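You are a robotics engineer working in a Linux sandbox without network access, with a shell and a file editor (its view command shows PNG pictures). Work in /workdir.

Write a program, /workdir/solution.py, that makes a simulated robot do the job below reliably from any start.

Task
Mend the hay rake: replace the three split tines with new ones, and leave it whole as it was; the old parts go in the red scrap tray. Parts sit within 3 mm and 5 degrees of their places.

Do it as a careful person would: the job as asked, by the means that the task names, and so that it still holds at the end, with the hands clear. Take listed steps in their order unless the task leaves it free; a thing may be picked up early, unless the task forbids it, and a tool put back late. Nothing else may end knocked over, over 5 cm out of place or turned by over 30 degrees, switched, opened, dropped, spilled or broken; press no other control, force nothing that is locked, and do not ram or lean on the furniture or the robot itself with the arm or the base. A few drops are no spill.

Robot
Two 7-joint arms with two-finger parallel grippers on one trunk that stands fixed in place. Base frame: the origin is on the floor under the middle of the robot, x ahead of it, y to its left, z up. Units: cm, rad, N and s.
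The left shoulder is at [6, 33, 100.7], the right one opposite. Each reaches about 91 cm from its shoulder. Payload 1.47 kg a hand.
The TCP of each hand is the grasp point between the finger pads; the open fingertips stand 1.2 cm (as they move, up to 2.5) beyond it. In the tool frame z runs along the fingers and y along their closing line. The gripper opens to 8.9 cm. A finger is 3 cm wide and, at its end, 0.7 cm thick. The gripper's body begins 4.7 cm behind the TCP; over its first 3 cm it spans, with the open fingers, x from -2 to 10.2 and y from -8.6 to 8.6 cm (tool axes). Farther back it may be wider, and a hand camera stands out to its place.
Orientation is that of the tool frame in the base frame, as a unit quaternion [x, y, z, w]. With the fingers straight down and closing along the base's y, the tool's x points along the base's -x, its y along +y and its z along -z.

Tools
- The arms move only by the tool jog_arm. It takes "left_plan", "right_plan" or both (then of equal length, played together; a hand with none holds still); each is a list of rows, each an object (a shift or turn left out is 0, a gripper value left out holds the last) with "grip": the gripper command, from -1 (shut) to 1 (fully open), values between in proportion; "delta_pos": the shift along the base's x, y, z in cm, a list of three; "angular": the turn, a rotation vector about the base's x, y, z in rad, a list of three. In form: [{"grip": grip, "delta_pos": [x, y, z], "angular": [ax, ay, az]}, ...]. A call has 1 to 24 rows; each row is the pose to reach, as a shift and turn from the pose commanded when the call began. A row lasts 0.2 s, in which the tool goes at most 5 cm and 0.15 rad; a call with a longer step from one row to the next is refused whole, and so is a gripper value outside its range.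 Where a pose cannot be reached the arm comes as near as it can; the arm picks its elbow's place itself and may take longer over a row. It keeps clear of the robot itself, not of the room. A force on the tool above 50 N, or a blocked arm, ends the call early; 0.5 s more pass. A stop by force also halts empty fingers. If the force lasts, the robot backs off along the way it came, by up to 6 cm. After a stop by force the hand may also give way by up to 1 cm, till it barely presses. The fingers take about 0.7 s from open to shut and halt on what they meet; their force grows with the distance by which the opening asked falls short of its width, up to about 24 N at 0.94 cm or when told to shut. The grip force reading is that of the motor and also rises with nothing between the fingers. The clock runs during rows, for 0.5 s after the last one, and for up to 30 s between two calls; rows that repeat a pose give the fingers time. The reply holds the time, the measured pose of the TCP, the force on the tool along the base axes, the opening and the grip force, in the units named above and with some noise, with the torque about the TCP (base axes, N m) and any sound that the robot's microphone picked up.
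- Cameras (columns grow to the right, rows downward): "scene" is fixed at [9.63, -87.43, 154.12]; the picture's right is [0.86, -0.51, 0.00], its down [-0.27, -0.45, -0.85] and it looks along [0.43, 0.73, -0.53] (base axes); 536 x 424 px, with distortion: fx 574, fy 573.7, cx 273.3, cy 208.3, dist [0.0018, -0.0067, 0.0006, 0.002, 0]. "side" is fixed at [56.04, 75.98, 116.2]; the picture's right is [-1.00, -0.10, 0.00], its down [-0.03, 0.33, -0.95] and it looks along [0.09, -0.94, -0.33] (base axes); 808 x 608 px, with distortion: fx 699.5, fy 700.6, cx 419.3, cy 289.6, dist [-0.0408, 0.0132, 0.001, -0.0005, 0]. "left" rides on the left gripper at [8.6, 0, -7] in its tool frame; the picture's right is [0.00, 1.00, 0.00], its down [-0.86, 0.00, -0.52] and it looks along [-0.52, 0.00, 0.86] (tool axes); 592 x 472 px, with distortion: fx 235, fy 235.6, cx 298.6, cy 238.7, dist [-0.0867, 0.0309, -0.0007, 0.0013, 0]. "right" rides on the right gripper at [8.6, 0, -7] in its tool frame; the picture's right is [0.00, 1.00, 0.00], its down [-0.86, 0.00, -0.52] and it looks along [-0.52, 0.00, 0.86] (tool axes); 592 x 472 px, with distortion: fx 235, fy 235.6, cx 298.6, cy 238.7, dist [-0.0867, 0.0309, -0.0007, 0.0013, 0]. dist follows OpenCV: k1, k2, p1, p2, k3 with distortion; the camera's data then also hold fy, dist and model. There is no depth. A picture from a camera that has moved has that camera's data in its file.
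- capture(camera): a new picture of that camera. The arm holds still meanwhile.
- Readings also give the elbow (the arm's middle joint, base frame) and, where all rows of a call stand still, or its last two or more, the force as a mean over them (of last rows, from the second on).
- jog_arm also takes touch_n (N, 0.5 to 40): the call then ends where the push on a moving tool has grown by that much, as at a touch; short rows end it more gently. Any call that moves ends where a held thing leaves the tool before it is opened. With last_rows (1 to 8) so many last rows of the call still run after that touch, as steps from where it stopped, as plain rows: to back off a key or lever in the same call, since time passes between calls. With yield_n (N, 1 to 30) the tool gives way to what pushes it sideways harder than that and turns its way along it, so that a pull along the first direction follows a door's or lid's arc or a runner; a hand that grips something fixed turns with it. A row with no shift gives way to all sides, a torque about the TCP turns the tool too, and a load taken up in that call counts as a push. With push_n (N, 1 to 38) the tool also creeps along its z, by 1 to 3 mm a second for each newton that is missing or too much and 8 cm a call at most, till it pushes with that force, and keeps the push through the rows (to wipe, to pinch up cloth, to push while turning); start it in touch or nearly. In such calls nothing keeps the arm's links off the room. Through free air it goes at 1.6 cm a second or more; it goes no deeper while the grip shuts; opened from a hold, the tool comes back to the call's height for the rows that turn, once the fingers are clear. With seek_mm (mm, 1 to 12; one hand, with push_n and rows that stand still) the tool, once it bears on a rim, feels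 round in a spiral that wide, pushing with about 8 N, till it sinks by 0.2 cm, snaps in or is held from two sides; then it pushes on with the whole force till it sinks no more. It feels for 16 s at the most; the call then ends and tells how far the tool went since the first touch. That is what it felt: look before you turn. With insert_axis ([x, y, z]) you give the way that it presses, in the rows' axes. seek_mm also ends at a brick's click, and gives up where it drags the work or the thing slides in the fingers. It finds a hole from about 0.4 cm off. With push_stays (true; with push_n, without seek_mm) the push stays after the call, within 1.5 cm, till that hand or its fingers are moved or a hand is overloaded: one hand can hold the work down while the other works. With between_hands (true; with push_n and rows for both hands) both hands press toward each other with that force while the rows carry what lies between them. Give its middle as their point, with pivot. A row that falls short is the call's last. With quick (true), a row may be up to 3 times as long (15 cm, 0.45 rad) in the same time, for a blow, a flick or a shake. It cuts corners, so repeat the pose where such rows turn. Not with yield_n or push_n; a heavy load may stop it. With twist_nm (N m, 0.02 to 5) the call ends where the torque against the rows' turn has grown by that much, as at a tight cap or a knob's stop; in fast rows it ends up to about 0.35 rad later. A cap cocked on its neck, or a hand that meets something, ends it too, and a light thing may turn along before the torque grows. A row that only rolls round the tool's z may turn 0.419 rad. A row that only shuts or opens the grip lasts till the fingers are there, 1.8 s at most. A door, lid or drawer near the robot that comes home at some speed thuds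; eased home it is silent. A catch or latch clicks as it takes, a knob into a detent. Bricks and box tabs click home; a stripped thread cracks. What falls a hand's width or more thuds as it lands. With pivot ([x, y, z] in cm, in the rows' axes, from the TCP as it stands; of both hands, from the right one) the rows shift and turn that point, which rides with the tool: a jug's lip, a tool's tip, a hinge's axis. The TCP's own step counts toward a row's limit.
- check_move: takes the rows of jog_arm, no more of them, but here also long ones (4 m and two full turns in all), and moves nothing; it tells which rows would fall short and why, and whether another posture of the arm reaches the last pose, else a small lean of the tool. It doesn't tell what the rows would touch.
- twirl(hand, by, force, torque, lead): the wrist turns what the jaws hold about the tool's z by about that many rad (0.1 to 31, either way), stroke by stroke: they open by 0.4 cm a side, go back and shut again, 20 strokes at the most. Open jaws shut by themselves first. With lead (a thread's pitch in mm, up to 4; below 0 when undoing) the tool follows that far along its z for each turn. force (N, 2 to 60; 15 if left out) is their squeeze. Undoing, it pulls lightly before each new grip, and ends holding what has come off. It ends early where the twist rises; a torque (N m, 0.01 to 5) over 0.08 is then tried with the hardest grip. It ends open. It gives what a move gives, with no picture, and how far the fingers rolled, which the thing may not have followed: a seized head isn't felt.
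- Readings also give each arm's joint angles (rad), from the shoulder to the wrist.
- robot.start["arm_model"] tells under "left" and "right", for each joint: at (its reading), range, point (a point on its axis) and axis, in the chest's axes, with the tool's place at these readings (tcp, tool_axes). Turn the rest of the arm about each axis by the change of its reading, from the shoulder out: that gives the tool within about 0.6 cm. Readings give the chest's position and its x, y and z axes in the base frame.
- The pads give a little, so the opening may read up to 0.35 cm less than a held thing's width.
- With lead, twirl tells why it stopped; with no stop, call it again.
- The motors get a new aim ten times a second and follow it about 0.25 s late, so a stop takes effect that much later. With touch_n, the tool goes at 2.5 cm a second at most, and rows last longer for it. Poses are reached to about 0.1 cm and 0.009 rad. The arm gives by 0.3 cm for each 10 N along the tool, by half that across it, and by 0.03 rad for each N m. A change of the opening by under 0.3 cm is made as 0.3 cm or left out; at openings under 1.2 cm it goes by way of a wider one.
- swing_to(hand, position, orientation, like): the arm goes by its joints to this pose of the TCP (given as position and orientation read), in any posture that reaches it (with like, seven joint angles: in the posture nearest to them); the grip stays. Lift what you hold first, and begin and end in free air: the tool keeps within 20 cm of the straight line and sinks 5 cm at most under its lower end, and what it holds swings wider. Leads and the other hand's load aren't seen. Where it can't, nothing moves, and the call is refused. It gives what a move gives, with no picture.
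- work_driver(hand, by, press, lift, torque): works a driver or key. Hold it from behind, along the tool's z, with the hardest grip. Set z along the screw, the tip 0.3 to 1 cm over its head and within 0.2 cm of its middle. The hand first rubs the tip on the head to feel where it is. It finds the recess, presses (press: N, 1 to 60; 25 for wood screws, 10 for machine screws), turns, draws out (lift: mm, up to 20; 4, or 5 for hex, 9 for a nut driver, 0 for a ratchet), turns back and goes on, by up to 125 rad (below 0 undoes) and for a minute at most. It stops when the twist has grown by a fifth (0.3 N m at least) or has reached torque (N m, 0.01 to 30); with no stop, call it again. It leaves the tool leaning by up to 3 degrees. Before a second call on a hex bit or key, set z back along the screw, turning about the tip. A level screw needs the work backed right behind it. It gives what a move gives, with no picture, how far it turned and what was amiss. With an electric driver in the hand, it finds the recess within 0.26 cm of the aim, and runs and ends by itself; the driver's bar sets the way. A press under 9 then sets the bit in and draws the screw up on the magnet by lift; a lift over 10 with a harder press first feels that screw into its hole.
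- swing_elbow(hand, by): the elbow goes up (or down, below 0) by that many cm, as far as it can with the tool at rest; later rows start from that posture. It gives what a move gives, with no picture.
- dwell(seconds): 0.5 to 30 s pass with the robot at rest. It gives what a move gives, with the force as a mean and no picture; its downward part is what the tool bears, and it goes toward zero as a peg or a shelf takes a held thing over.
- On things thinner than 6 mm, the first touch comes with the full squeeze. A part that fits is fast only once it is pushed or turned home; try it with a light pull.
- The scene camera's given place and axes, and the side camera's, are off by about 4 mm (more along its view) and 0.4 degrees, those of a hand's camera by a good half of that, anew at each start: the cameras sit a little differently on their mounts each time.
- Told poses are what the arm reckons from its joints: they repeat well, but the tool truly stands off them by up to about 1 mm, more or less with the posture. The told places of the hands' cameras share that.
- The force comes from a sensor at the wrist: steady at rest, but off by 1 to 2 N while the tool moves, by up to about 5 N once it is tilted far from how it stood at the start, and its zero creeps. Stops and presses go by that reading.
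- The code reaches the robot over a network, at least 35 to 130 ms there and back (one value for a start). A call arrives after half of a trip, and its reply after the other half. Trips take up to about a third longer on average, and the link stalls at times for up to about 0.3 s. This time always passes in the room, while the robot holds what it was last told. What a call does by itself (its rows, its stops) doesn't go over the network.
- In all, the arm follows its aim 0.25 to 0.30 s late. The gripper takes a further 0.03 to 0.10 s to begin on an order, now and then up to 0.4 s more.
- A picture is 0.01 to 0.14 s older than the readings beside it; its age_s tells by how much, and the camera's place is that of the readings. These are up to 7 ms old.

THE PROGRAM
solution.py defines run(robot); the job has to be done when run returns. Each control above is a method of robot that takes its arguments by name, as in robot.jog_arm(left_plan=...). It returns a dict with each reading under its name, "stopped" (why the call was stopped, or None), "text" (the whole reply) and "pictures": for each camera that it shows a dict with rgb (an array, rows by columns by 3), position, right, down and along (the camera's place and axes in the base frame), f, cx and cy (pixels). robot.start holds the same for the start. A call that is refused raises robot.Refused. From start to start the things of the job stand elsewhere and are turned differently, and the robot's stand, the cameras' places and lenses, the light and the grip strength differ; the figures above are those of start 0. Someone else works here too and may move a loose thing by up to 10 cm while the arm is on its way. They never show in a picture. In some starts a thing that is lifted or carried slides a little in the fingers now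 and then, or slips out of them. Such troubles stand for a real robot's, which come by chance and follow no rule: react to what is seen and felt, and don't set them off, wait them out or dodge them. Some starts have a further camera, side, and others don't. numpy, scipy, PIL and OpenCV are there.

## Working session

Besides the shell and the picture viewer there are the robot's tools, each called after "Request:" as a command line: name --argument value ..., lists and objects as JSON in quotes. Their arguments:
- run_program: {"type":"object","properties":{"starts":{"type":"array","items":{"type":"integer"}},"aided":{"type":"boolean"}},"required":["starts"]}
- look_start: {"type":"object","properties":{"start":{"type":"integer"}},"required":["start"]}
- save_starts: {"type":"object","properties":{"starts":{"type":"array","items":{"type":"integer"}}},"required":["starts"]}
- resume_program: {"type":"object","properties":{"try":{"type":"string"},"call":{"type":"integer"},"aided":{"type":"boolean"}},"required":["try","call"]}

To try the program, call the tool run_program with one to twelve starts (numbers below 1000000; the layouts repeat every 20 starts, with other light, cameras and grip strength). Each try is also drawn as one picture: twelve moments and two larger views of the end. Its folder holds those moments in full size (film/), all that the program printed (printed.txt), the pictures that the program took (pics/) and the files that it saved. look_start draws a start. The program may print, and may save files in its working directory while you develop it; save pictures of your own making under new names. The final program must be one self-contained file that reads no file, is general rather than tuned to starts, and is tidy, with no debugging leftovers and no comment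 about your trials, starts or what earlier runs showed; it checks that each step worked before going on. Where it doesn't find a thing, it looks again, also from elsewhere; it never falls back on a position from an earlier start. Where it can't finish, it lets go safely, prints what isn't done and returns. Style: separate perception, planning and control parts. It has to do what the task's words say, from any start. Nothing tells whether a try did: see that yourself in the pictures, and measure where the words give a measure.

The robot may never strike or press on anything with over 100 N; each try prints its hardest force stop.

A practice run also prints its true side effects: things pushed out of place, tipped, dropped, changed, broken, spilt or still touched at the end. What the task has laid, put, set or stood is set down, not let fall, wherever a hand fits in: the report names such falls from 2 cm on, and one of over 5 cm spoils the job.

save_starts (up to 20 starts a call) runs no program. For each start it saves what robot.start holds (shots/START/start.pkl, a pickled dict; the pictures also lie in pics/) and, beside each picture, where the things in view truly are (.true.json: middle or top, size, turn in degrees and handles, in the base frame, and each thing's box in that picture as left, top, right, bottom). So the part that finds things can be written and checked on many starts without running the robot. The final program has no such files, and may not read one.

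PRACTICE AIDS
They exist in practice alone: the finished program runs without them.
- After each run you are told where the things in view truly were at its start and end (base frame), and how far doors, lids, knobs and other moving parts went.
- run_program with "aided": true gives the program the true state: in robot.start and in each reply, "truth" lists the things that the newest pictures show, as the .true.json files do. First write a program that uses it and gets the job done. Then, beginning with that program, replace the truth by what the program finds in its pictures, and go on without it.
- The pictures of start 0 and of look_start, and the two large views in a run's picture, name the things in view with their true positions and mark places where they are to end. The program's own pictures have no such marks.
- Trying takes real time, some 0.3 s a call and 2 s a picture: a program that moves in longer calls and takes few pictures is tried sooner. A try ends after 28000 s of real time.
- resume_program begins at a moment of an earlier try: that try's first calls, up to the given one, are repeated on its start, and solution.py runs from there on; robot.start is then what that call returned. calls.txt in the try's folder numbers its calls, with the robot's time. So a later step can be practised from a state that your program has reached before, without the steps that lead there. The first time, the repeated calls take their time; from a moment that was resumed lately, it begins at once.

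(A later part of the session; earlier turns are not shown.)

Request:
run_program --starts '[122,123,132,133,134,135,136,137,138,139]' --aided true

```text
start 122: the program ran to its end; ended at 843 s after 524 calls; force stops 0; side effects: none; picture: runs/016_start122/film.png
truly, at the start (base frame, cm): ash tine middle [48.0, 31.7, 82.5], turned -85.0 degrees; ash tine middle [61.9, 46.4, 80.3], turned -77.0 degrees; ash tine middle [49.0, 20.5, 82.5], turned -85.0 degrees; ash tine middle [49.5, 15.0, 82.5], turned -85.0 degrees; ash tine middle [50.0, 9.4, 82.5], turned -85.0 degrees; ash tine middle [63.1, 41.5, 80.3], turned -77.0 degrees; ash tine middle [64.2, 36.7, 80.3], turned -77.0 degrees; ash tine middle [51.5, -7.4, 82.5], turned -85.0 degrees; ash tine middle [52.0, -12.9, 82.5], turned -85.0 degrees; split tine middle [48.5, 26.1, 82.5], turned -85.0 degrees; split tine middle [50.5, 3.8, 82.5], turned -85.0 degrees; split tine middle [51.0, -1.8, 82.5], turned -85.0 degrees; red scrap tray top [64.1, -19.5, 74.4], turned -85.0 degrees; tine block middle [63.1, 41.5, 75.5], turned -77.0 degrees; red scrap tray middle [64.1, -19.5, 75.5], turned -85.0 degrees
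truly, at the end (base frame, cm): ash tine middle [48.0, 31.7, 82.5], turned -85.0 degrees; ash tine middle [48.5, 26.1, 82.5], turned 111.0 degrees; ash tine middle [49.0, 20.5, 82.5], turned -85.0 degrees; ash tine middle [49.5, 15.0, 82.5], turned -85.0 degrees; ash tine middle [50.0, 9.4, 82.5], turned -85.0 degrees; ash tine middle [50.5, 3.8, 82.5], turned -87.0 degrees; ash tine middle [51.0, -1.8, 82.5], turned -103.0 degrees; ash tine middle [51.5, -7.4, 82.5], turned -85.0 degrees; ash tine middle [52.0, -12.9, 82.5], turned -85.0 degrees; split tine middle [64.7, -21.9, 75.1], turned -175.0 degrees; split tine middle [60.6, -17.1, 75.1], turned -176.0 degrees; split tine middle [67.1, -16.7, 75.1], turned -175.0 degrees; red scrap tray top [64.1, -19.5, 74.4], turned -85.0 degrees; tine block middle [63.1, 41.5, 75.5], turned -77.0 degrees
discard: the tray has been moved
discard: the tray has been moved
insert: the left hand did not get there (stopped in row 14 (left hand): the held thing left the tool; the commanded pose is now the measured one)
gather: the left hand did not get there (stopped in row 6 (left hand): the held thing left the tool; the commanded pose is now the measured one)
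gather: the fingers did not close on the tine
insert: the left hand did not get there (stopped in row 13 (left hand): the held thing left the tool; the commanded pose is now the measured one)
The rake is mended.

start 123: the program ran to its end; ended at 380 s after 246 calls; force stops 0; side effects: none; picture: runs/016_start123/film.png
truly, at the start (base frame, cm): ash tine middle [49.0, 37.7, 82.5], turned -89.0 degrees; ash tine middle [67.3, 44.8, 80.3], turned -99.0 degrees; ash tine middle [49.1, 26.5, 82.5], turned -89.0 degrees; ash tine middle [49.2, 20.9, 82.5], turned -89.0 degrees; ash tine middle [49.3, 15.3, 82.5], turned -89.0 degrees; ash tine middle [66.6, 39.8, 80.3], turned -99.0 degrees; ash tine middle [65.8, 34.9, 80.3], turned -99.0 degrees; ash tine middle [49.6, -1.5, 82.5], turned -89.0 degrees; ash tine middle [49.6, -7.1, 82.5], turned -89.0 degrees; split tine middle [49.1, 32.1, 82.5], turned -89.0 degrees; split tine middle [49.4, 9.7, 82.5], turned -89.0 degrees; split tine middle [49.5, 4.1, 82.5], turned -89.0 degrees; red scrap tray top [61.3, -14.5, 74.4], turned -89.0 degrees; red scrap tray middle [61.3, -14.5, 75.5], turned -89.0 degrees
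truly, at the end (base frame, cm): ash tine middle [49.0, 37.7, 82.5], turned -89.0 degrees; ash tine middle [49.5, 4.1, 82.5], turned -113.0 degrees; ash tine middle [49.1, 26.5, 82.5], turned -89.0 degrees; ash tine middle [49.2, 20.9, 82.5], turned -89.0 degrees; ash tine middle [49.3, 15.3, 82.5], turned -89.0 degrees; ash tine middle [49.4, 9.7, 82.5], turned -102.0 degrees; ash tine middle [49.1, 32.1, 82.5], turned -101.0 degrees; ash tine middle [49.6, -1.5, 82.5], turned -89.0 degrees; ash tine middle [49.6, -7.1, 82.5], turned -89.0 degrees; split tine middle [61.2, -17.0, 75.1], turned -178.0 degrees; split tine middle [58.4, -12.0, 75.1], turned -179.0 degrees; split tine middle [64.0, -11.8, 75.1], turned -178.0 degrees; red scrap tray top [61.2, -14.5, 74.4], turned -89.0 degrees; tine block middle [66.6, 39.8, 75.5], turned -99.0 degrees
The rake is mended.

start 132: the program ran to its end; ended at 351 s after 241 calls; force stops 0; side effects: none; picture: runs/016_start132/film.png
truly, at the start (base frame, cm): ash tine middle [50.0, 25.3, 82.5], turned -93.0 degrees; ash tine middle [59.9, 34.7, 80.3], turned -106.0 degrees; ash tine middle [49.5, 14.1, 82.5], turned -93.0 degrees; ash tine middle [49.3, 8.5, 82.5], turned -93.0 degrees; ash tine middle [49.0, 2.9, 82.5], turned -93.0 degrees; ash tine middle [58.6, 29.9, 80.3], turned -106.0 degrees; ash tine middle [57.2, 25.1, 80.3], turned -106.0 degrees; ash tine middle [48.3, -13.8, 82.5], turned -93.0 degrees; ash tine middle [48.0, -19.4, 82.5], turned -93.0 degrees; split tine middle [49.8, 19.7, 82.5], turned -93.0 degrees; split tine middle [48.8, -2.7, 82.5], turned -93.0 degrees; split tine middle [48.5, -8.3, 82.5], turned -93.0 degrees; red scrap tray top [59.2, -27.5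, 74.4], turned -93.0 degrees; red scrap tray middle [59.2, -27.5, 75.5], turned -93.0 degrees; tine block middle [58.6, 29.9, 75.5], turned -106.0 degrees
truly, at the end (base frame, cm): ash tine middle [50.0, 25.3, 82.5], turned -93.0 degrees; ash tine middle [49.8, 19.7, 82.5], turned -115.0 degrees; ash tine middle [49.5, 14.1, 82.5], turned -93.0 degrees; ash tine middle [49.3, 8.5, 82.5], turned -93.0 degrees; ash tine middle [49.0, 2.9, 82.5], turned -93.0 degrees; ash tine middle [48.8, -2.7, 82.5], turned -123.0 degrees; ash tine middle [48.5, -8.3, 82.5], turned -131.0 degrees; ash tine middle [48.3, -13.8, 82.5], turned -93.0 degrees; ash tine middle [48.0, -19.4, 82.5], turned -93.0 degrees; split tine middle [57.7, -29.8, 75.1], turned 177.0 degrees; split tine middle [62.5, -25.1, 75.1], turned 176.0 degrees; split tine middle [56.1, -24.8, 75.1], turned 175.0 degrees; red scrap tray top [59.2, -27.5, 74.4], turned -93.0 degrees; tine block middle [58.6, 29.9, 75.5], turned -106.0 degrees; red scrap tray middle [59.2, -27.5, 75.5], turned -93.0 degrees
The rake is mended.

start 133: the program ran to its end; ended at 370 s after 240 calls; force stops 0; side effects: none; picture: runs/016_start133/film.png
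truly, at the start (base frame, cm): ash tine middle [51.0, 36.7, 82.5], turned -89.0 degrees; ash tine middle [58.8, 45.1, 80.3], turned -52.0 degrees; ash tine middle [51.2, 25.5, 82.5], turned -89.0 degrees; ash tine middle [51.3, 19.9, 82.5], turned -89.0 degrees; ash tine middle [51.4, 14.3, 82.5], turned -89.0 degrees; ash tine middle [61.9, 41.2, 80.3], turned -52.0 degrees; ash tine middle [65.0, 37.3, 80.3], turned -52.0 degrees; ash tine middle [51.7, -2.5, 82.5], turned -89.0 degrees; ash tine middle [51.8, -8.1, 82.5], turned -89.0 degrees; split tine middle [51.1, 31.1, 82.5], turned -89.0 degrees; split tine middle [51.5, 8.7, 82.5], turned -89.0 degrees; split tine middle [51.6, 3.1, 82.5], turned -89.0 degrees; red scrap tray top [63.5, -15.5, 74.4], turned -89.0 degrees; red scrap tray middle [63.5, -15.5, 75.5], turned -89.0 degrees
truly, at the end (base frame, cm): ash tine middle [51.0, 36.7, 82.5], turned -89.0 degrees; ash tine middle [51.1, 31.1, 82.5], turned -96.0 degrees; ash tine middle [51.2, 25.5, 82.5], turned -89.0 degrees; ash tine middle [51.3, 19.9, 82.5], turned -89.0 degrees; ash tine middle [51.4, 14.3, 82.5], turned -89.0 degrees; ash tine middle [51.5, 8.7, 82.5], turned -92.0 degrees; ash tine middle [51.6, 3.1, 82.5], turned -61.0 degrees; ash tine middle [51.7, -2.5, 82.5], turned -89.0 degrees; ash tine middle [51.8, -8.1, 82.5], turned -89.0 degrees; split tine middle [63.9, -17.9, 75.1], turned -179.0 degrees; split tine middle [61.0, -13.0, 75.1], turned 180.0 degrees; split tine middle [66.6, -12.8, 75.1], turned 180.0 degrees; red scrap tray top [63.5, -15.5, 74.4], turned -89.0 degrees; tine block middle [61.9, 41.2, 75.5], turned -52.0 degrees
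The rake is mended.

start 134: the program ran to its end; ended at 373 s after 253 calls; force stops 0; side effects: none; picture: runs/016_start134/film.png
truly, at the start (base frame, cm): ash tine middle [42.2, 29.2, 82.5], turned -85.0 degrees; ash tine middle [52.7, 28.3, 80.3], turned -72.0 degrees; ash tine middle [43.2, 18.0, 82.5], turned -85.0 degrees; ash tine middle [43.8, 12.5, 82.5], turned -85.0 degrees; ash tine middle [44.3, 6.9, 82.5], turned -85.0 degrees; ash tine middle [54.3, 23.5, 80.3], turned -72.0 degrees; ash tine middle [55.9, 18.8, 80.3], turned -72.0 degrees; ash tine middle [45.9, -9.8, 82.5], turned -85.0 degrees; ash tine middle [46.4, -15.4, 82.5], turned -85.0 degrees; split tine middle [42.7, 23.6, 82.5], turned -85.0 degrees; split tine middle [44.8, 1.3, 82.5], turned -85.0 degrees; split tine middle [45.3, -4.3, 82.5], turned -85.0 degrees; red scrap tray top [58.6, -21.9, 74.4], turned -85.0 degrees; tine block middle [54.3, 23.5, 75.5], turned -72.0 degrees; red scrap tray middle [58.6, -21.9, 75.5], turned -85.0 degrees; hay rake leaflet middle [78.2, 10.2, 87.3], turned -75.0 degrees
truly, at the end (base frame, cm): ash tine middle [42.2, 29.2, 82.5], turned -85.0 degrees; ash tine middle [42.7, 23.6, 82.5], turned -90.0 degrees; ash tine middle [43.2, 18.0, 82.5], turned -85.0 degrees; ash tine middle [43.8, 12.5, 82.5], turned -85.0 degrees; ash tine middle [44.3, 6.9, 82.5], turned -85.0 degrees; ash tine middle [44.8, 1.3, 82.5], turned -91.0 degrees; ash tine middle [45.3, -4.3, 82.5], turned -51.0 degrees; ash tine middle [45.9, -9.8, 82.5], turned -85.0 degrees; ash tine middle [46.4, -15.4, 82.5], turned -85.0 degrees; split tine middle [59.3, -24.3, 75.1], turned -174.0 degrees; split tine middle [61.4, -19.0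, 75.1], turned -175.0 degrees; split tine middle [55.6, -19.7, 75.1], turned -174.0 degrees; red scrap tray top [58.6, -21.9, 74.4], turned -85.0 degrees; tine block middle [54.3, 23.5, 75.5], turned -72.0 degrees; red scrap tray middle [58.6, -21.9, 75.5], turned -85.0 degrees
The rake is mended.

start 135: the program ran to its end; ended at 390 s after 266 calls; force stops 0; side effects: none; picture: runs/016_start135/film.png
truly, at the start (base frame, cm): ash tine middle [42.7, 39.3, 82.5], turned -87.0 degrees; ash tine middle [53.5, 55.0, 80.3], turned -104.0 degrees; ash tine middle [43.3, 28.2, 82.5], turned -87.0 degrees; ash tine middle [43.7, 22.6, 82.5], turned -87.0 degrees; ash tine middle [44.0, 17.0, 82.5], turned -87.0 degrees; ash tine middle [52.3, 50.2, 80.3], turned -104.0 degrees; ash tine middle [51.1, 45.3, 80.3], turned -104.0 degrees; ash tine middle [44.9, 0.2, 82.5], turned -87.0 degrees; ash tine middle [45.3, -5.4, 82.5], turned -87.0 degrees; split tine middle [43.0, 33.7, 82.5], turned -87.0 degrees; split tine middle [44.3, 11.4, 82.5], turned -87.0 degrees; split tine middle [44.6, 5.8, 82.5], turned -87.0 degrees; red scrap tray top [57.2, -12.3, 74.4], turned -87.0 degrees; tine block middle [52.3, 50.2, 75.5], turned -104.0 degrees; red scrap tray middle [57.2, -12.3, 75.5], turned -87.0 degrees; hay rake leaflet middle [77.7, 29.2, 87.3], turned -93.0 degrees
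truly, at the end (base frame, cm): ash tine middle [42.7, 39.3, 82.5], turned -87.0 degrees; ash tine middle [44.6, 5.8, 82.5], turned -123.0 degrees; ash tine middle [43.3, 28.2, 82.5], turned -87.0 degrees; ash tine middle [43.7, 22.6, 82.5], turned -87.0 degrees; ash tine middle [44.0, 17.0, 82.5], turned -87.0 degrees; ash tine middle [44.3, 11.4, 82.5], turned -123.0 degrees; ash tine middle [43.0, 33.7, 82.5], turned -127.0 degrees; ash tine middle [44.9, 0.2, 82.5], turned -87.0 degrees; ash tine middle [45.3, -5.4, 82.5], turned -87.0 degrees; split tine middle [57.4, -14.8, 75.1], turned -179.0 degrees; split tine middle [54.1, -10.0, 75.1], turned -176.0 degrees; split tine middle [60.1, -9.6, 75.1], turned -177.0 degrees; red scrap tray top [57.3, -12.3, 74.4], turned -87.0 degrees; tine block middle [52.3, 50.2, 75.5], turned -104.0 degrees
The rake is mended.

start 136: the program ran to its end; ended at 386 s after 250 calls; force stops 0; side effects: none; picture: runs/016_start136/film.png
truly, at the start (base frame, cm): ash tine middle [45.6, 25.8, 82.5], turned -89.0 degrees; ash tine middle [59.2, 32.7, 80.3], turned -75.0 degrees; ash tine middle [45.8, 14.6, 82.5], turned -89.0 degrees; ash tine middle [45.9, 9.0, 82.5], turned -89.0 degrees; ash tine middle [46.0, 3.4, 82.5], turned -89.0 degrees; ash tine middle [60.5, 27.9, 80.3], turned -75.0 degrees; ash tine middle [61.8, 23.1, 80.3], turned -75.0 degrees; ash tine middle [46.4, -13.4, 82.5], turned -89.0 degrees; ash tine middle [46.5, -19.0, 82.5], turned -89.0 degrees; split tine middle [45.7, 20.2, 82.5], turned -89.0 degrees; split tine middle [46.2, -2.2, 82.5], turned -89.0 degrees; split tine middle [46.3, -7.8, 82.5], turned -89.0 degrees; red scrap tray top [58.2, -26.4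, 74.4], turned -89.0 degrees; tine block middle [60.5, 27.9, 75.5], turned -75.0 degrees; red scrap tray middle [58.2, -26.4, 75.5], turned -89.0 degrees; hay rake leaflet middle [80.6, 7.4, 87.3], turned -88.0 degrees
truly, at the end (base frame, cm): ash tine middle [45.6, 25.8, 82.5], turned -89.0 degrees; ash tine middle [45.7, 20.2, 82.5], turned -93.0 degrees; ash tine middle [45.8, 14.6, 82.5], turned -89.0 degrees; ash tine middle [45.9, 9.0, 82.5], turned -89.0 degrees; ash tine middle [46.0, 3.4, 82.5], turned -89.0 degrees; ash tine middle [46.2, -2.2, 82.5], turned -92.0 degrees; ash tine middle [46.3, -7.8, 82.5], turned -61.0 degrees; ash tine middle [46.4, -13.4, 82.5], turned -89.0 degrees; ash tine middle [46.5, -19.0, 82.5], turned -89.0 degrees; split tine middle [59.4, -28.9, 75.1], turned -179.0 degrees; split tine middle [61.3, -23.9, 75.1], turned 180.0 degrees; split tine middle [54.9, -24.0, 75.1], turned -178.0 degrees; red scrap tray top [58.2, -26.4, 74.4], turned -89.0 degrees; red scrap tray middle [58.2, -26.4, 75.5], turned -89.0 degrees; tine block middle [60.5, 27.9, 75.5], turned -75.0 degrees
The rake is mended.

start 137: the program ran to its end; ended at 370 s after 252 calls; force stops 0; side effects: none; picture: runs/016_start137/film.png
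truly, at the start (base frame, cm): ash tine middle [50.8, 31.4, 82.5], turned -87.0 degrees; ash tine middle [56.7, 44.8, 80.3], turned -65.0 degrees; ash tine middle [51.3, 20.2, 82.5], turned -87.0 degrees; ash tine middle [51.6, 14.6, 82.5], turned -87.0 degrees; ash tine middle [51.8, 9.0, 82.5], turned -87.0 degrees; ash tine middle [58.8, 40.3, 80.3], turned -65.0 degrees; ash tine middle [60.9, 35.7, 80.3], turned -65.0 degrees; ash tine middle [52.6, -7.8, 82.5], turned -87.0 degrees; ash tine middle [52.8, -13.4, 82.5], turned -87.0 degrees; split tine middle [51.0, 25.8, 82.5], turned -87.0 degrees; split tine middle [52.1, 3.4, 82.5], turned -87.0 degrees; split tine middle [52.3, -2.2, 82.5], turned -87.0 degrees; red scrap tray top [64.6, -20.5, 74.4], turned -87.0 degrees; red scrap tray middle [64.6, -20.5, 75.5], turned -87.0 degrees; tine block middle [58.8, 40.3, 75.5], turned -65.0 degrees
truly, at the end (base frame, cm): ash tine middle [50.8, 31.4, 82.5], turned -87.0 degrees; ash tine middle [51.0, 25.8, 82.5], turned -88.0 degrees; ash tine middle [51.3, 20.2, 82.5], turned -87.0 degrees; ash tine middle [51.6, 14.6, 82.5], turned -87.0 degrees; ash tine middle [51.8, 9.0, 82.5], turned -87.0 degrees; ash tine middle [52.1, 3.4, 82.5], turned -97.0 degrees; ash tine middle [52.3, -2.2, 82.5], turned -76.0 degrees; ash tine middle [52.6, -7.8, 82.5], turned -87.0 degrees; ash tine middle [52.8, -13.4, 82.5], turned -87.0 degrees; split tine middle [64.1, -22.9, 75.1], turned -178.0 degrees; split tine middle [61.4, -18.2, 75.1], turned -178.0 degrees; split tine middle [67.0, -17.6, 75.1], turned -176.0 degrees; red scrap tray top [64.7, -20.5, 74.4], turned -87.0 degrees; tine block middle [58.8, 40.3, 75.5], turned -65.0 degrees
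The rake is mended.

start 138: the program ran to its end; ended at 357 s after 237 calls; force stops 0; side effects: none; picture: runs/016_start138/film.png
truly, at the start (base frame, cm): ash tine middle [50.4, 25.9, 82.5], turned -96.0 degrees; ash tine middle [49.7, 44.0, 80.3], turned -71.0 degrees; ash tine middle [49.2, 14.7, 82.5], turned -96.0 degrees; ash tine middle [48.6, 9.2, 82.5], turned -96.0 degrees; ash tine middle [48.0, 3.6, 82.5], turned -96.0 degrees; ash tine middle [51.3, 39.3, 80.3], turned -71.0 degrees; ash tine middle [53.0, 34.6, 80.3], turned -71.0 degrees; ash tine middle [46.1, -13.1, 82.5], turned -96.0 degrees; ash tine middle [45.5, -18.7, 82.5], turned -96.0 degrees; split tine middle [49.8, 20.3, 82.5], turned -96.0 degrees; split tine middle [47.4, -2.0, 82.5], turned -96.0 degrees; split tine middle [46.7, -7.5, 82.5], turned -96.0 degrees; red scrap tray top [56.1, -27.5, 74.4], turned -96.0 degrees; red scrap tray middle [56.1, -27.5, 75.5], turned -96.0 degrees; tine block middle [51.3, 39.3, 75.5], turned -71.0 degrees
truly, at the end (base frame, cm): ash tine middle [50.4, 25.9, 82.5], turned -96.0 degrees; ash tine middle [49.8, 20.3, 82.5], turned -99.0 degrees; ash tine middle [49.2, 14.7, 82.5], turned -96.0 degrees; ash tine middle [48.6, 9.2, 82.5], turned -96.0 degrees; ash tine middle [48.0, 3.6, 82.5], turned -96.0 degrees; ash tine middle [47.4, -2.0, 82.5], turned -109.0 degrees; ash tine middle [46.7, -7.5, 82.5], turned -76.0 degrees; ash tine middle [46.1, -13.1, 82.5], turned -96.0 degrees; ash tine middle [45.5, -18.7, 82.5], turned -96.0 degrees; split tine middle [54.5, -29.7, 75.1], turned 173.0 degrees; split tine middle [59.4, -25.2, 75.1], turned 173.0 degrees; split tine middle [53.8, -24.8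, 75.1], turned 162.0 degrees; red scrap tray top [56.1, -27.5, 74.4], turned -96.0 degrees; tine block middle [51.3, 39.3, 75.5], turned -71.0 degrees; red scrap tray middle [56.1, -27.5, 75.5], turned -96.0 degrees
The rake is mended.

start 139: the program ran to its end; ended at 409 s after 256 calls; force stops 0; side effects: none; picture: runs/016_start139/film.png
truly, at the start (base frame, cm): ash tine middle [62.9, 21.0, 82.5], turned -94.0 degrees; ash tine middle [74.8, 35.0, 80.3], turned -112.0 degrees; ash tine middle [62.2, 9.8, 82.5], turned -94.0 degrees; ash tine middle [61.8, 4.3, 82.5], turned -94.0 degrees; ash tine middle [61.4, -1.3, 82.5], turned -94.0 degrees; ash tine middle [72.9, 30.4, 80.3], turned -112.0 degrees; ash tine middle [71.0, 25.8, 80.3], turned -112.0 degrees; ash tine middle [60.4, -18.1, 82.5], turned -94.0 degrees; ash tine middle [60.0, -23.7, 82.5], turned -94.0 degrees; split tine middle [62.5, 15.4, 82.5], turned -94.0 degrees; split tine middle [61.1, -6.9, 82.5], turned -94.0 degrees; split tine middle [60.7, -12.5, 82.5], turned -94.0 degrees; red scrap tray top [75.0, -6.9, 74.4], turned 93.0 degrees; red scrap tray middle [75.0, -6.9, 75.5], turned 93.0 degrees
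truly, at the end (base frame, cm): ash tine middle [62.9, 21.0, 82.5], turned -94.0 degrees; ash tine middle [60.7, -12.5, 82.5], turned -164.0 degrees; ash tine middle [62.2, 9.8, 82.5], turned -94.0 degrees; ash tine middle [61.8, 4.3, 82.5], turned -94.0 degrees; ash tine middle [61.4, -1.3, 82.5], turned -94.0 degrees; ash tine middle [61.1, -6.9, 82.5], turned -116.0 degrees; ash tine middle [62.5, 15.4, 82.5], turned -139.0 degrees; ash tine middle [60.4, -18.1, 82.5], turned -94.0 degrees; ash tine middle [60.0, -23.7, 82.5], turned -94.0 degrees; split tine middle [74.4, -7.0, 75.1], turned 172.0 degrees; split tine middle [78.9, -7.1, 75.1], turned -16.0 degrees; split tine middle [72.6, -4.6, 75.1], turned 170.0 degrees; red scrap tray top [75.0, -6.9, 74.4], turned 93.0 degrees
The rake is mended.
```

```bash
cd /workdir/dev && ls && cat build.sh && cat keep.sh && cat lg.sh && wc -l p*.py && ls /workdir
```

```text
a1.py
build.sh
camlib.py
data.py
dbg.py
drop.py
drop2.py
drop3.py
drop4.py
drops.pkl
e1.py
e2.py
e3.py
ed.py
ev.py
ev2.py
ev3.py
ev4.py
explib.py
keep.sh
kin0.py
lay.pkl
lg.sh
lib.py
mont.py
p0_head.py
p1_see.py
p2_plan.py
p3_ctrl.py
p4_job.py
sl.sh
t1.py
t10.py
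t11.py
t12.py
t13.py
t14.py
t15.py
t16.py
t17.py
t18.py
t2.py
t3.py
t30.py
t31.py
t32.py
t33.py
t34.py
t35.py
t36.py
t37.py
t38.py
t39.py
t4.py
t40.py
t41.py
t5.py
t6.py
t7.py
t8.py
t9.py
t_col.py
t_col2.py
t_f.py
t_plan.py
trk.py
#!/bin/bash
# build.sh dev [extra] | final
cd /workdir/dev
if [ "$1" = final ]; then
  cat p0_head.py p1_see.py p2_plan.py p3_ctrl.py p4_job.py | grep -v '^ *note(' > ../solution.py
else
  cat p0_head.py p1_see.py p2_plan.py p3_ctrl.py p4_job.py dbg.py $2 > ../solution.py
fi
python -m py_compile ../solution.py && wc -l ../solution.py; rm -rf ../__pycache__
#!/bin/bash
for d in /workdir/runs/$1_*; do n=$(basename $d); mkdir -p /workdir/data/$n; cp -r $d/pics $d/cap*.json $d/log.txt /workdir/data/$n/ 2>/dev/null; done
#!/bin/bash
# lg.sh run pattern nlines
grep -m1 -A${3:-40} "$2" /workdir/data/$1/log.txt | sed 's/ q=\[[^]]*\]//; s/; the commanded pose is now the measured one//; s/np.float64//g' | cut -c1-190
  248 p0_head.py
  472 p1_see.py
  390 p2_plan.py
  164 p3_ctrl.py
  565 p4_job.py
 1839 total
data
dev
pics
runs
shots
solution.py
start0
view
```

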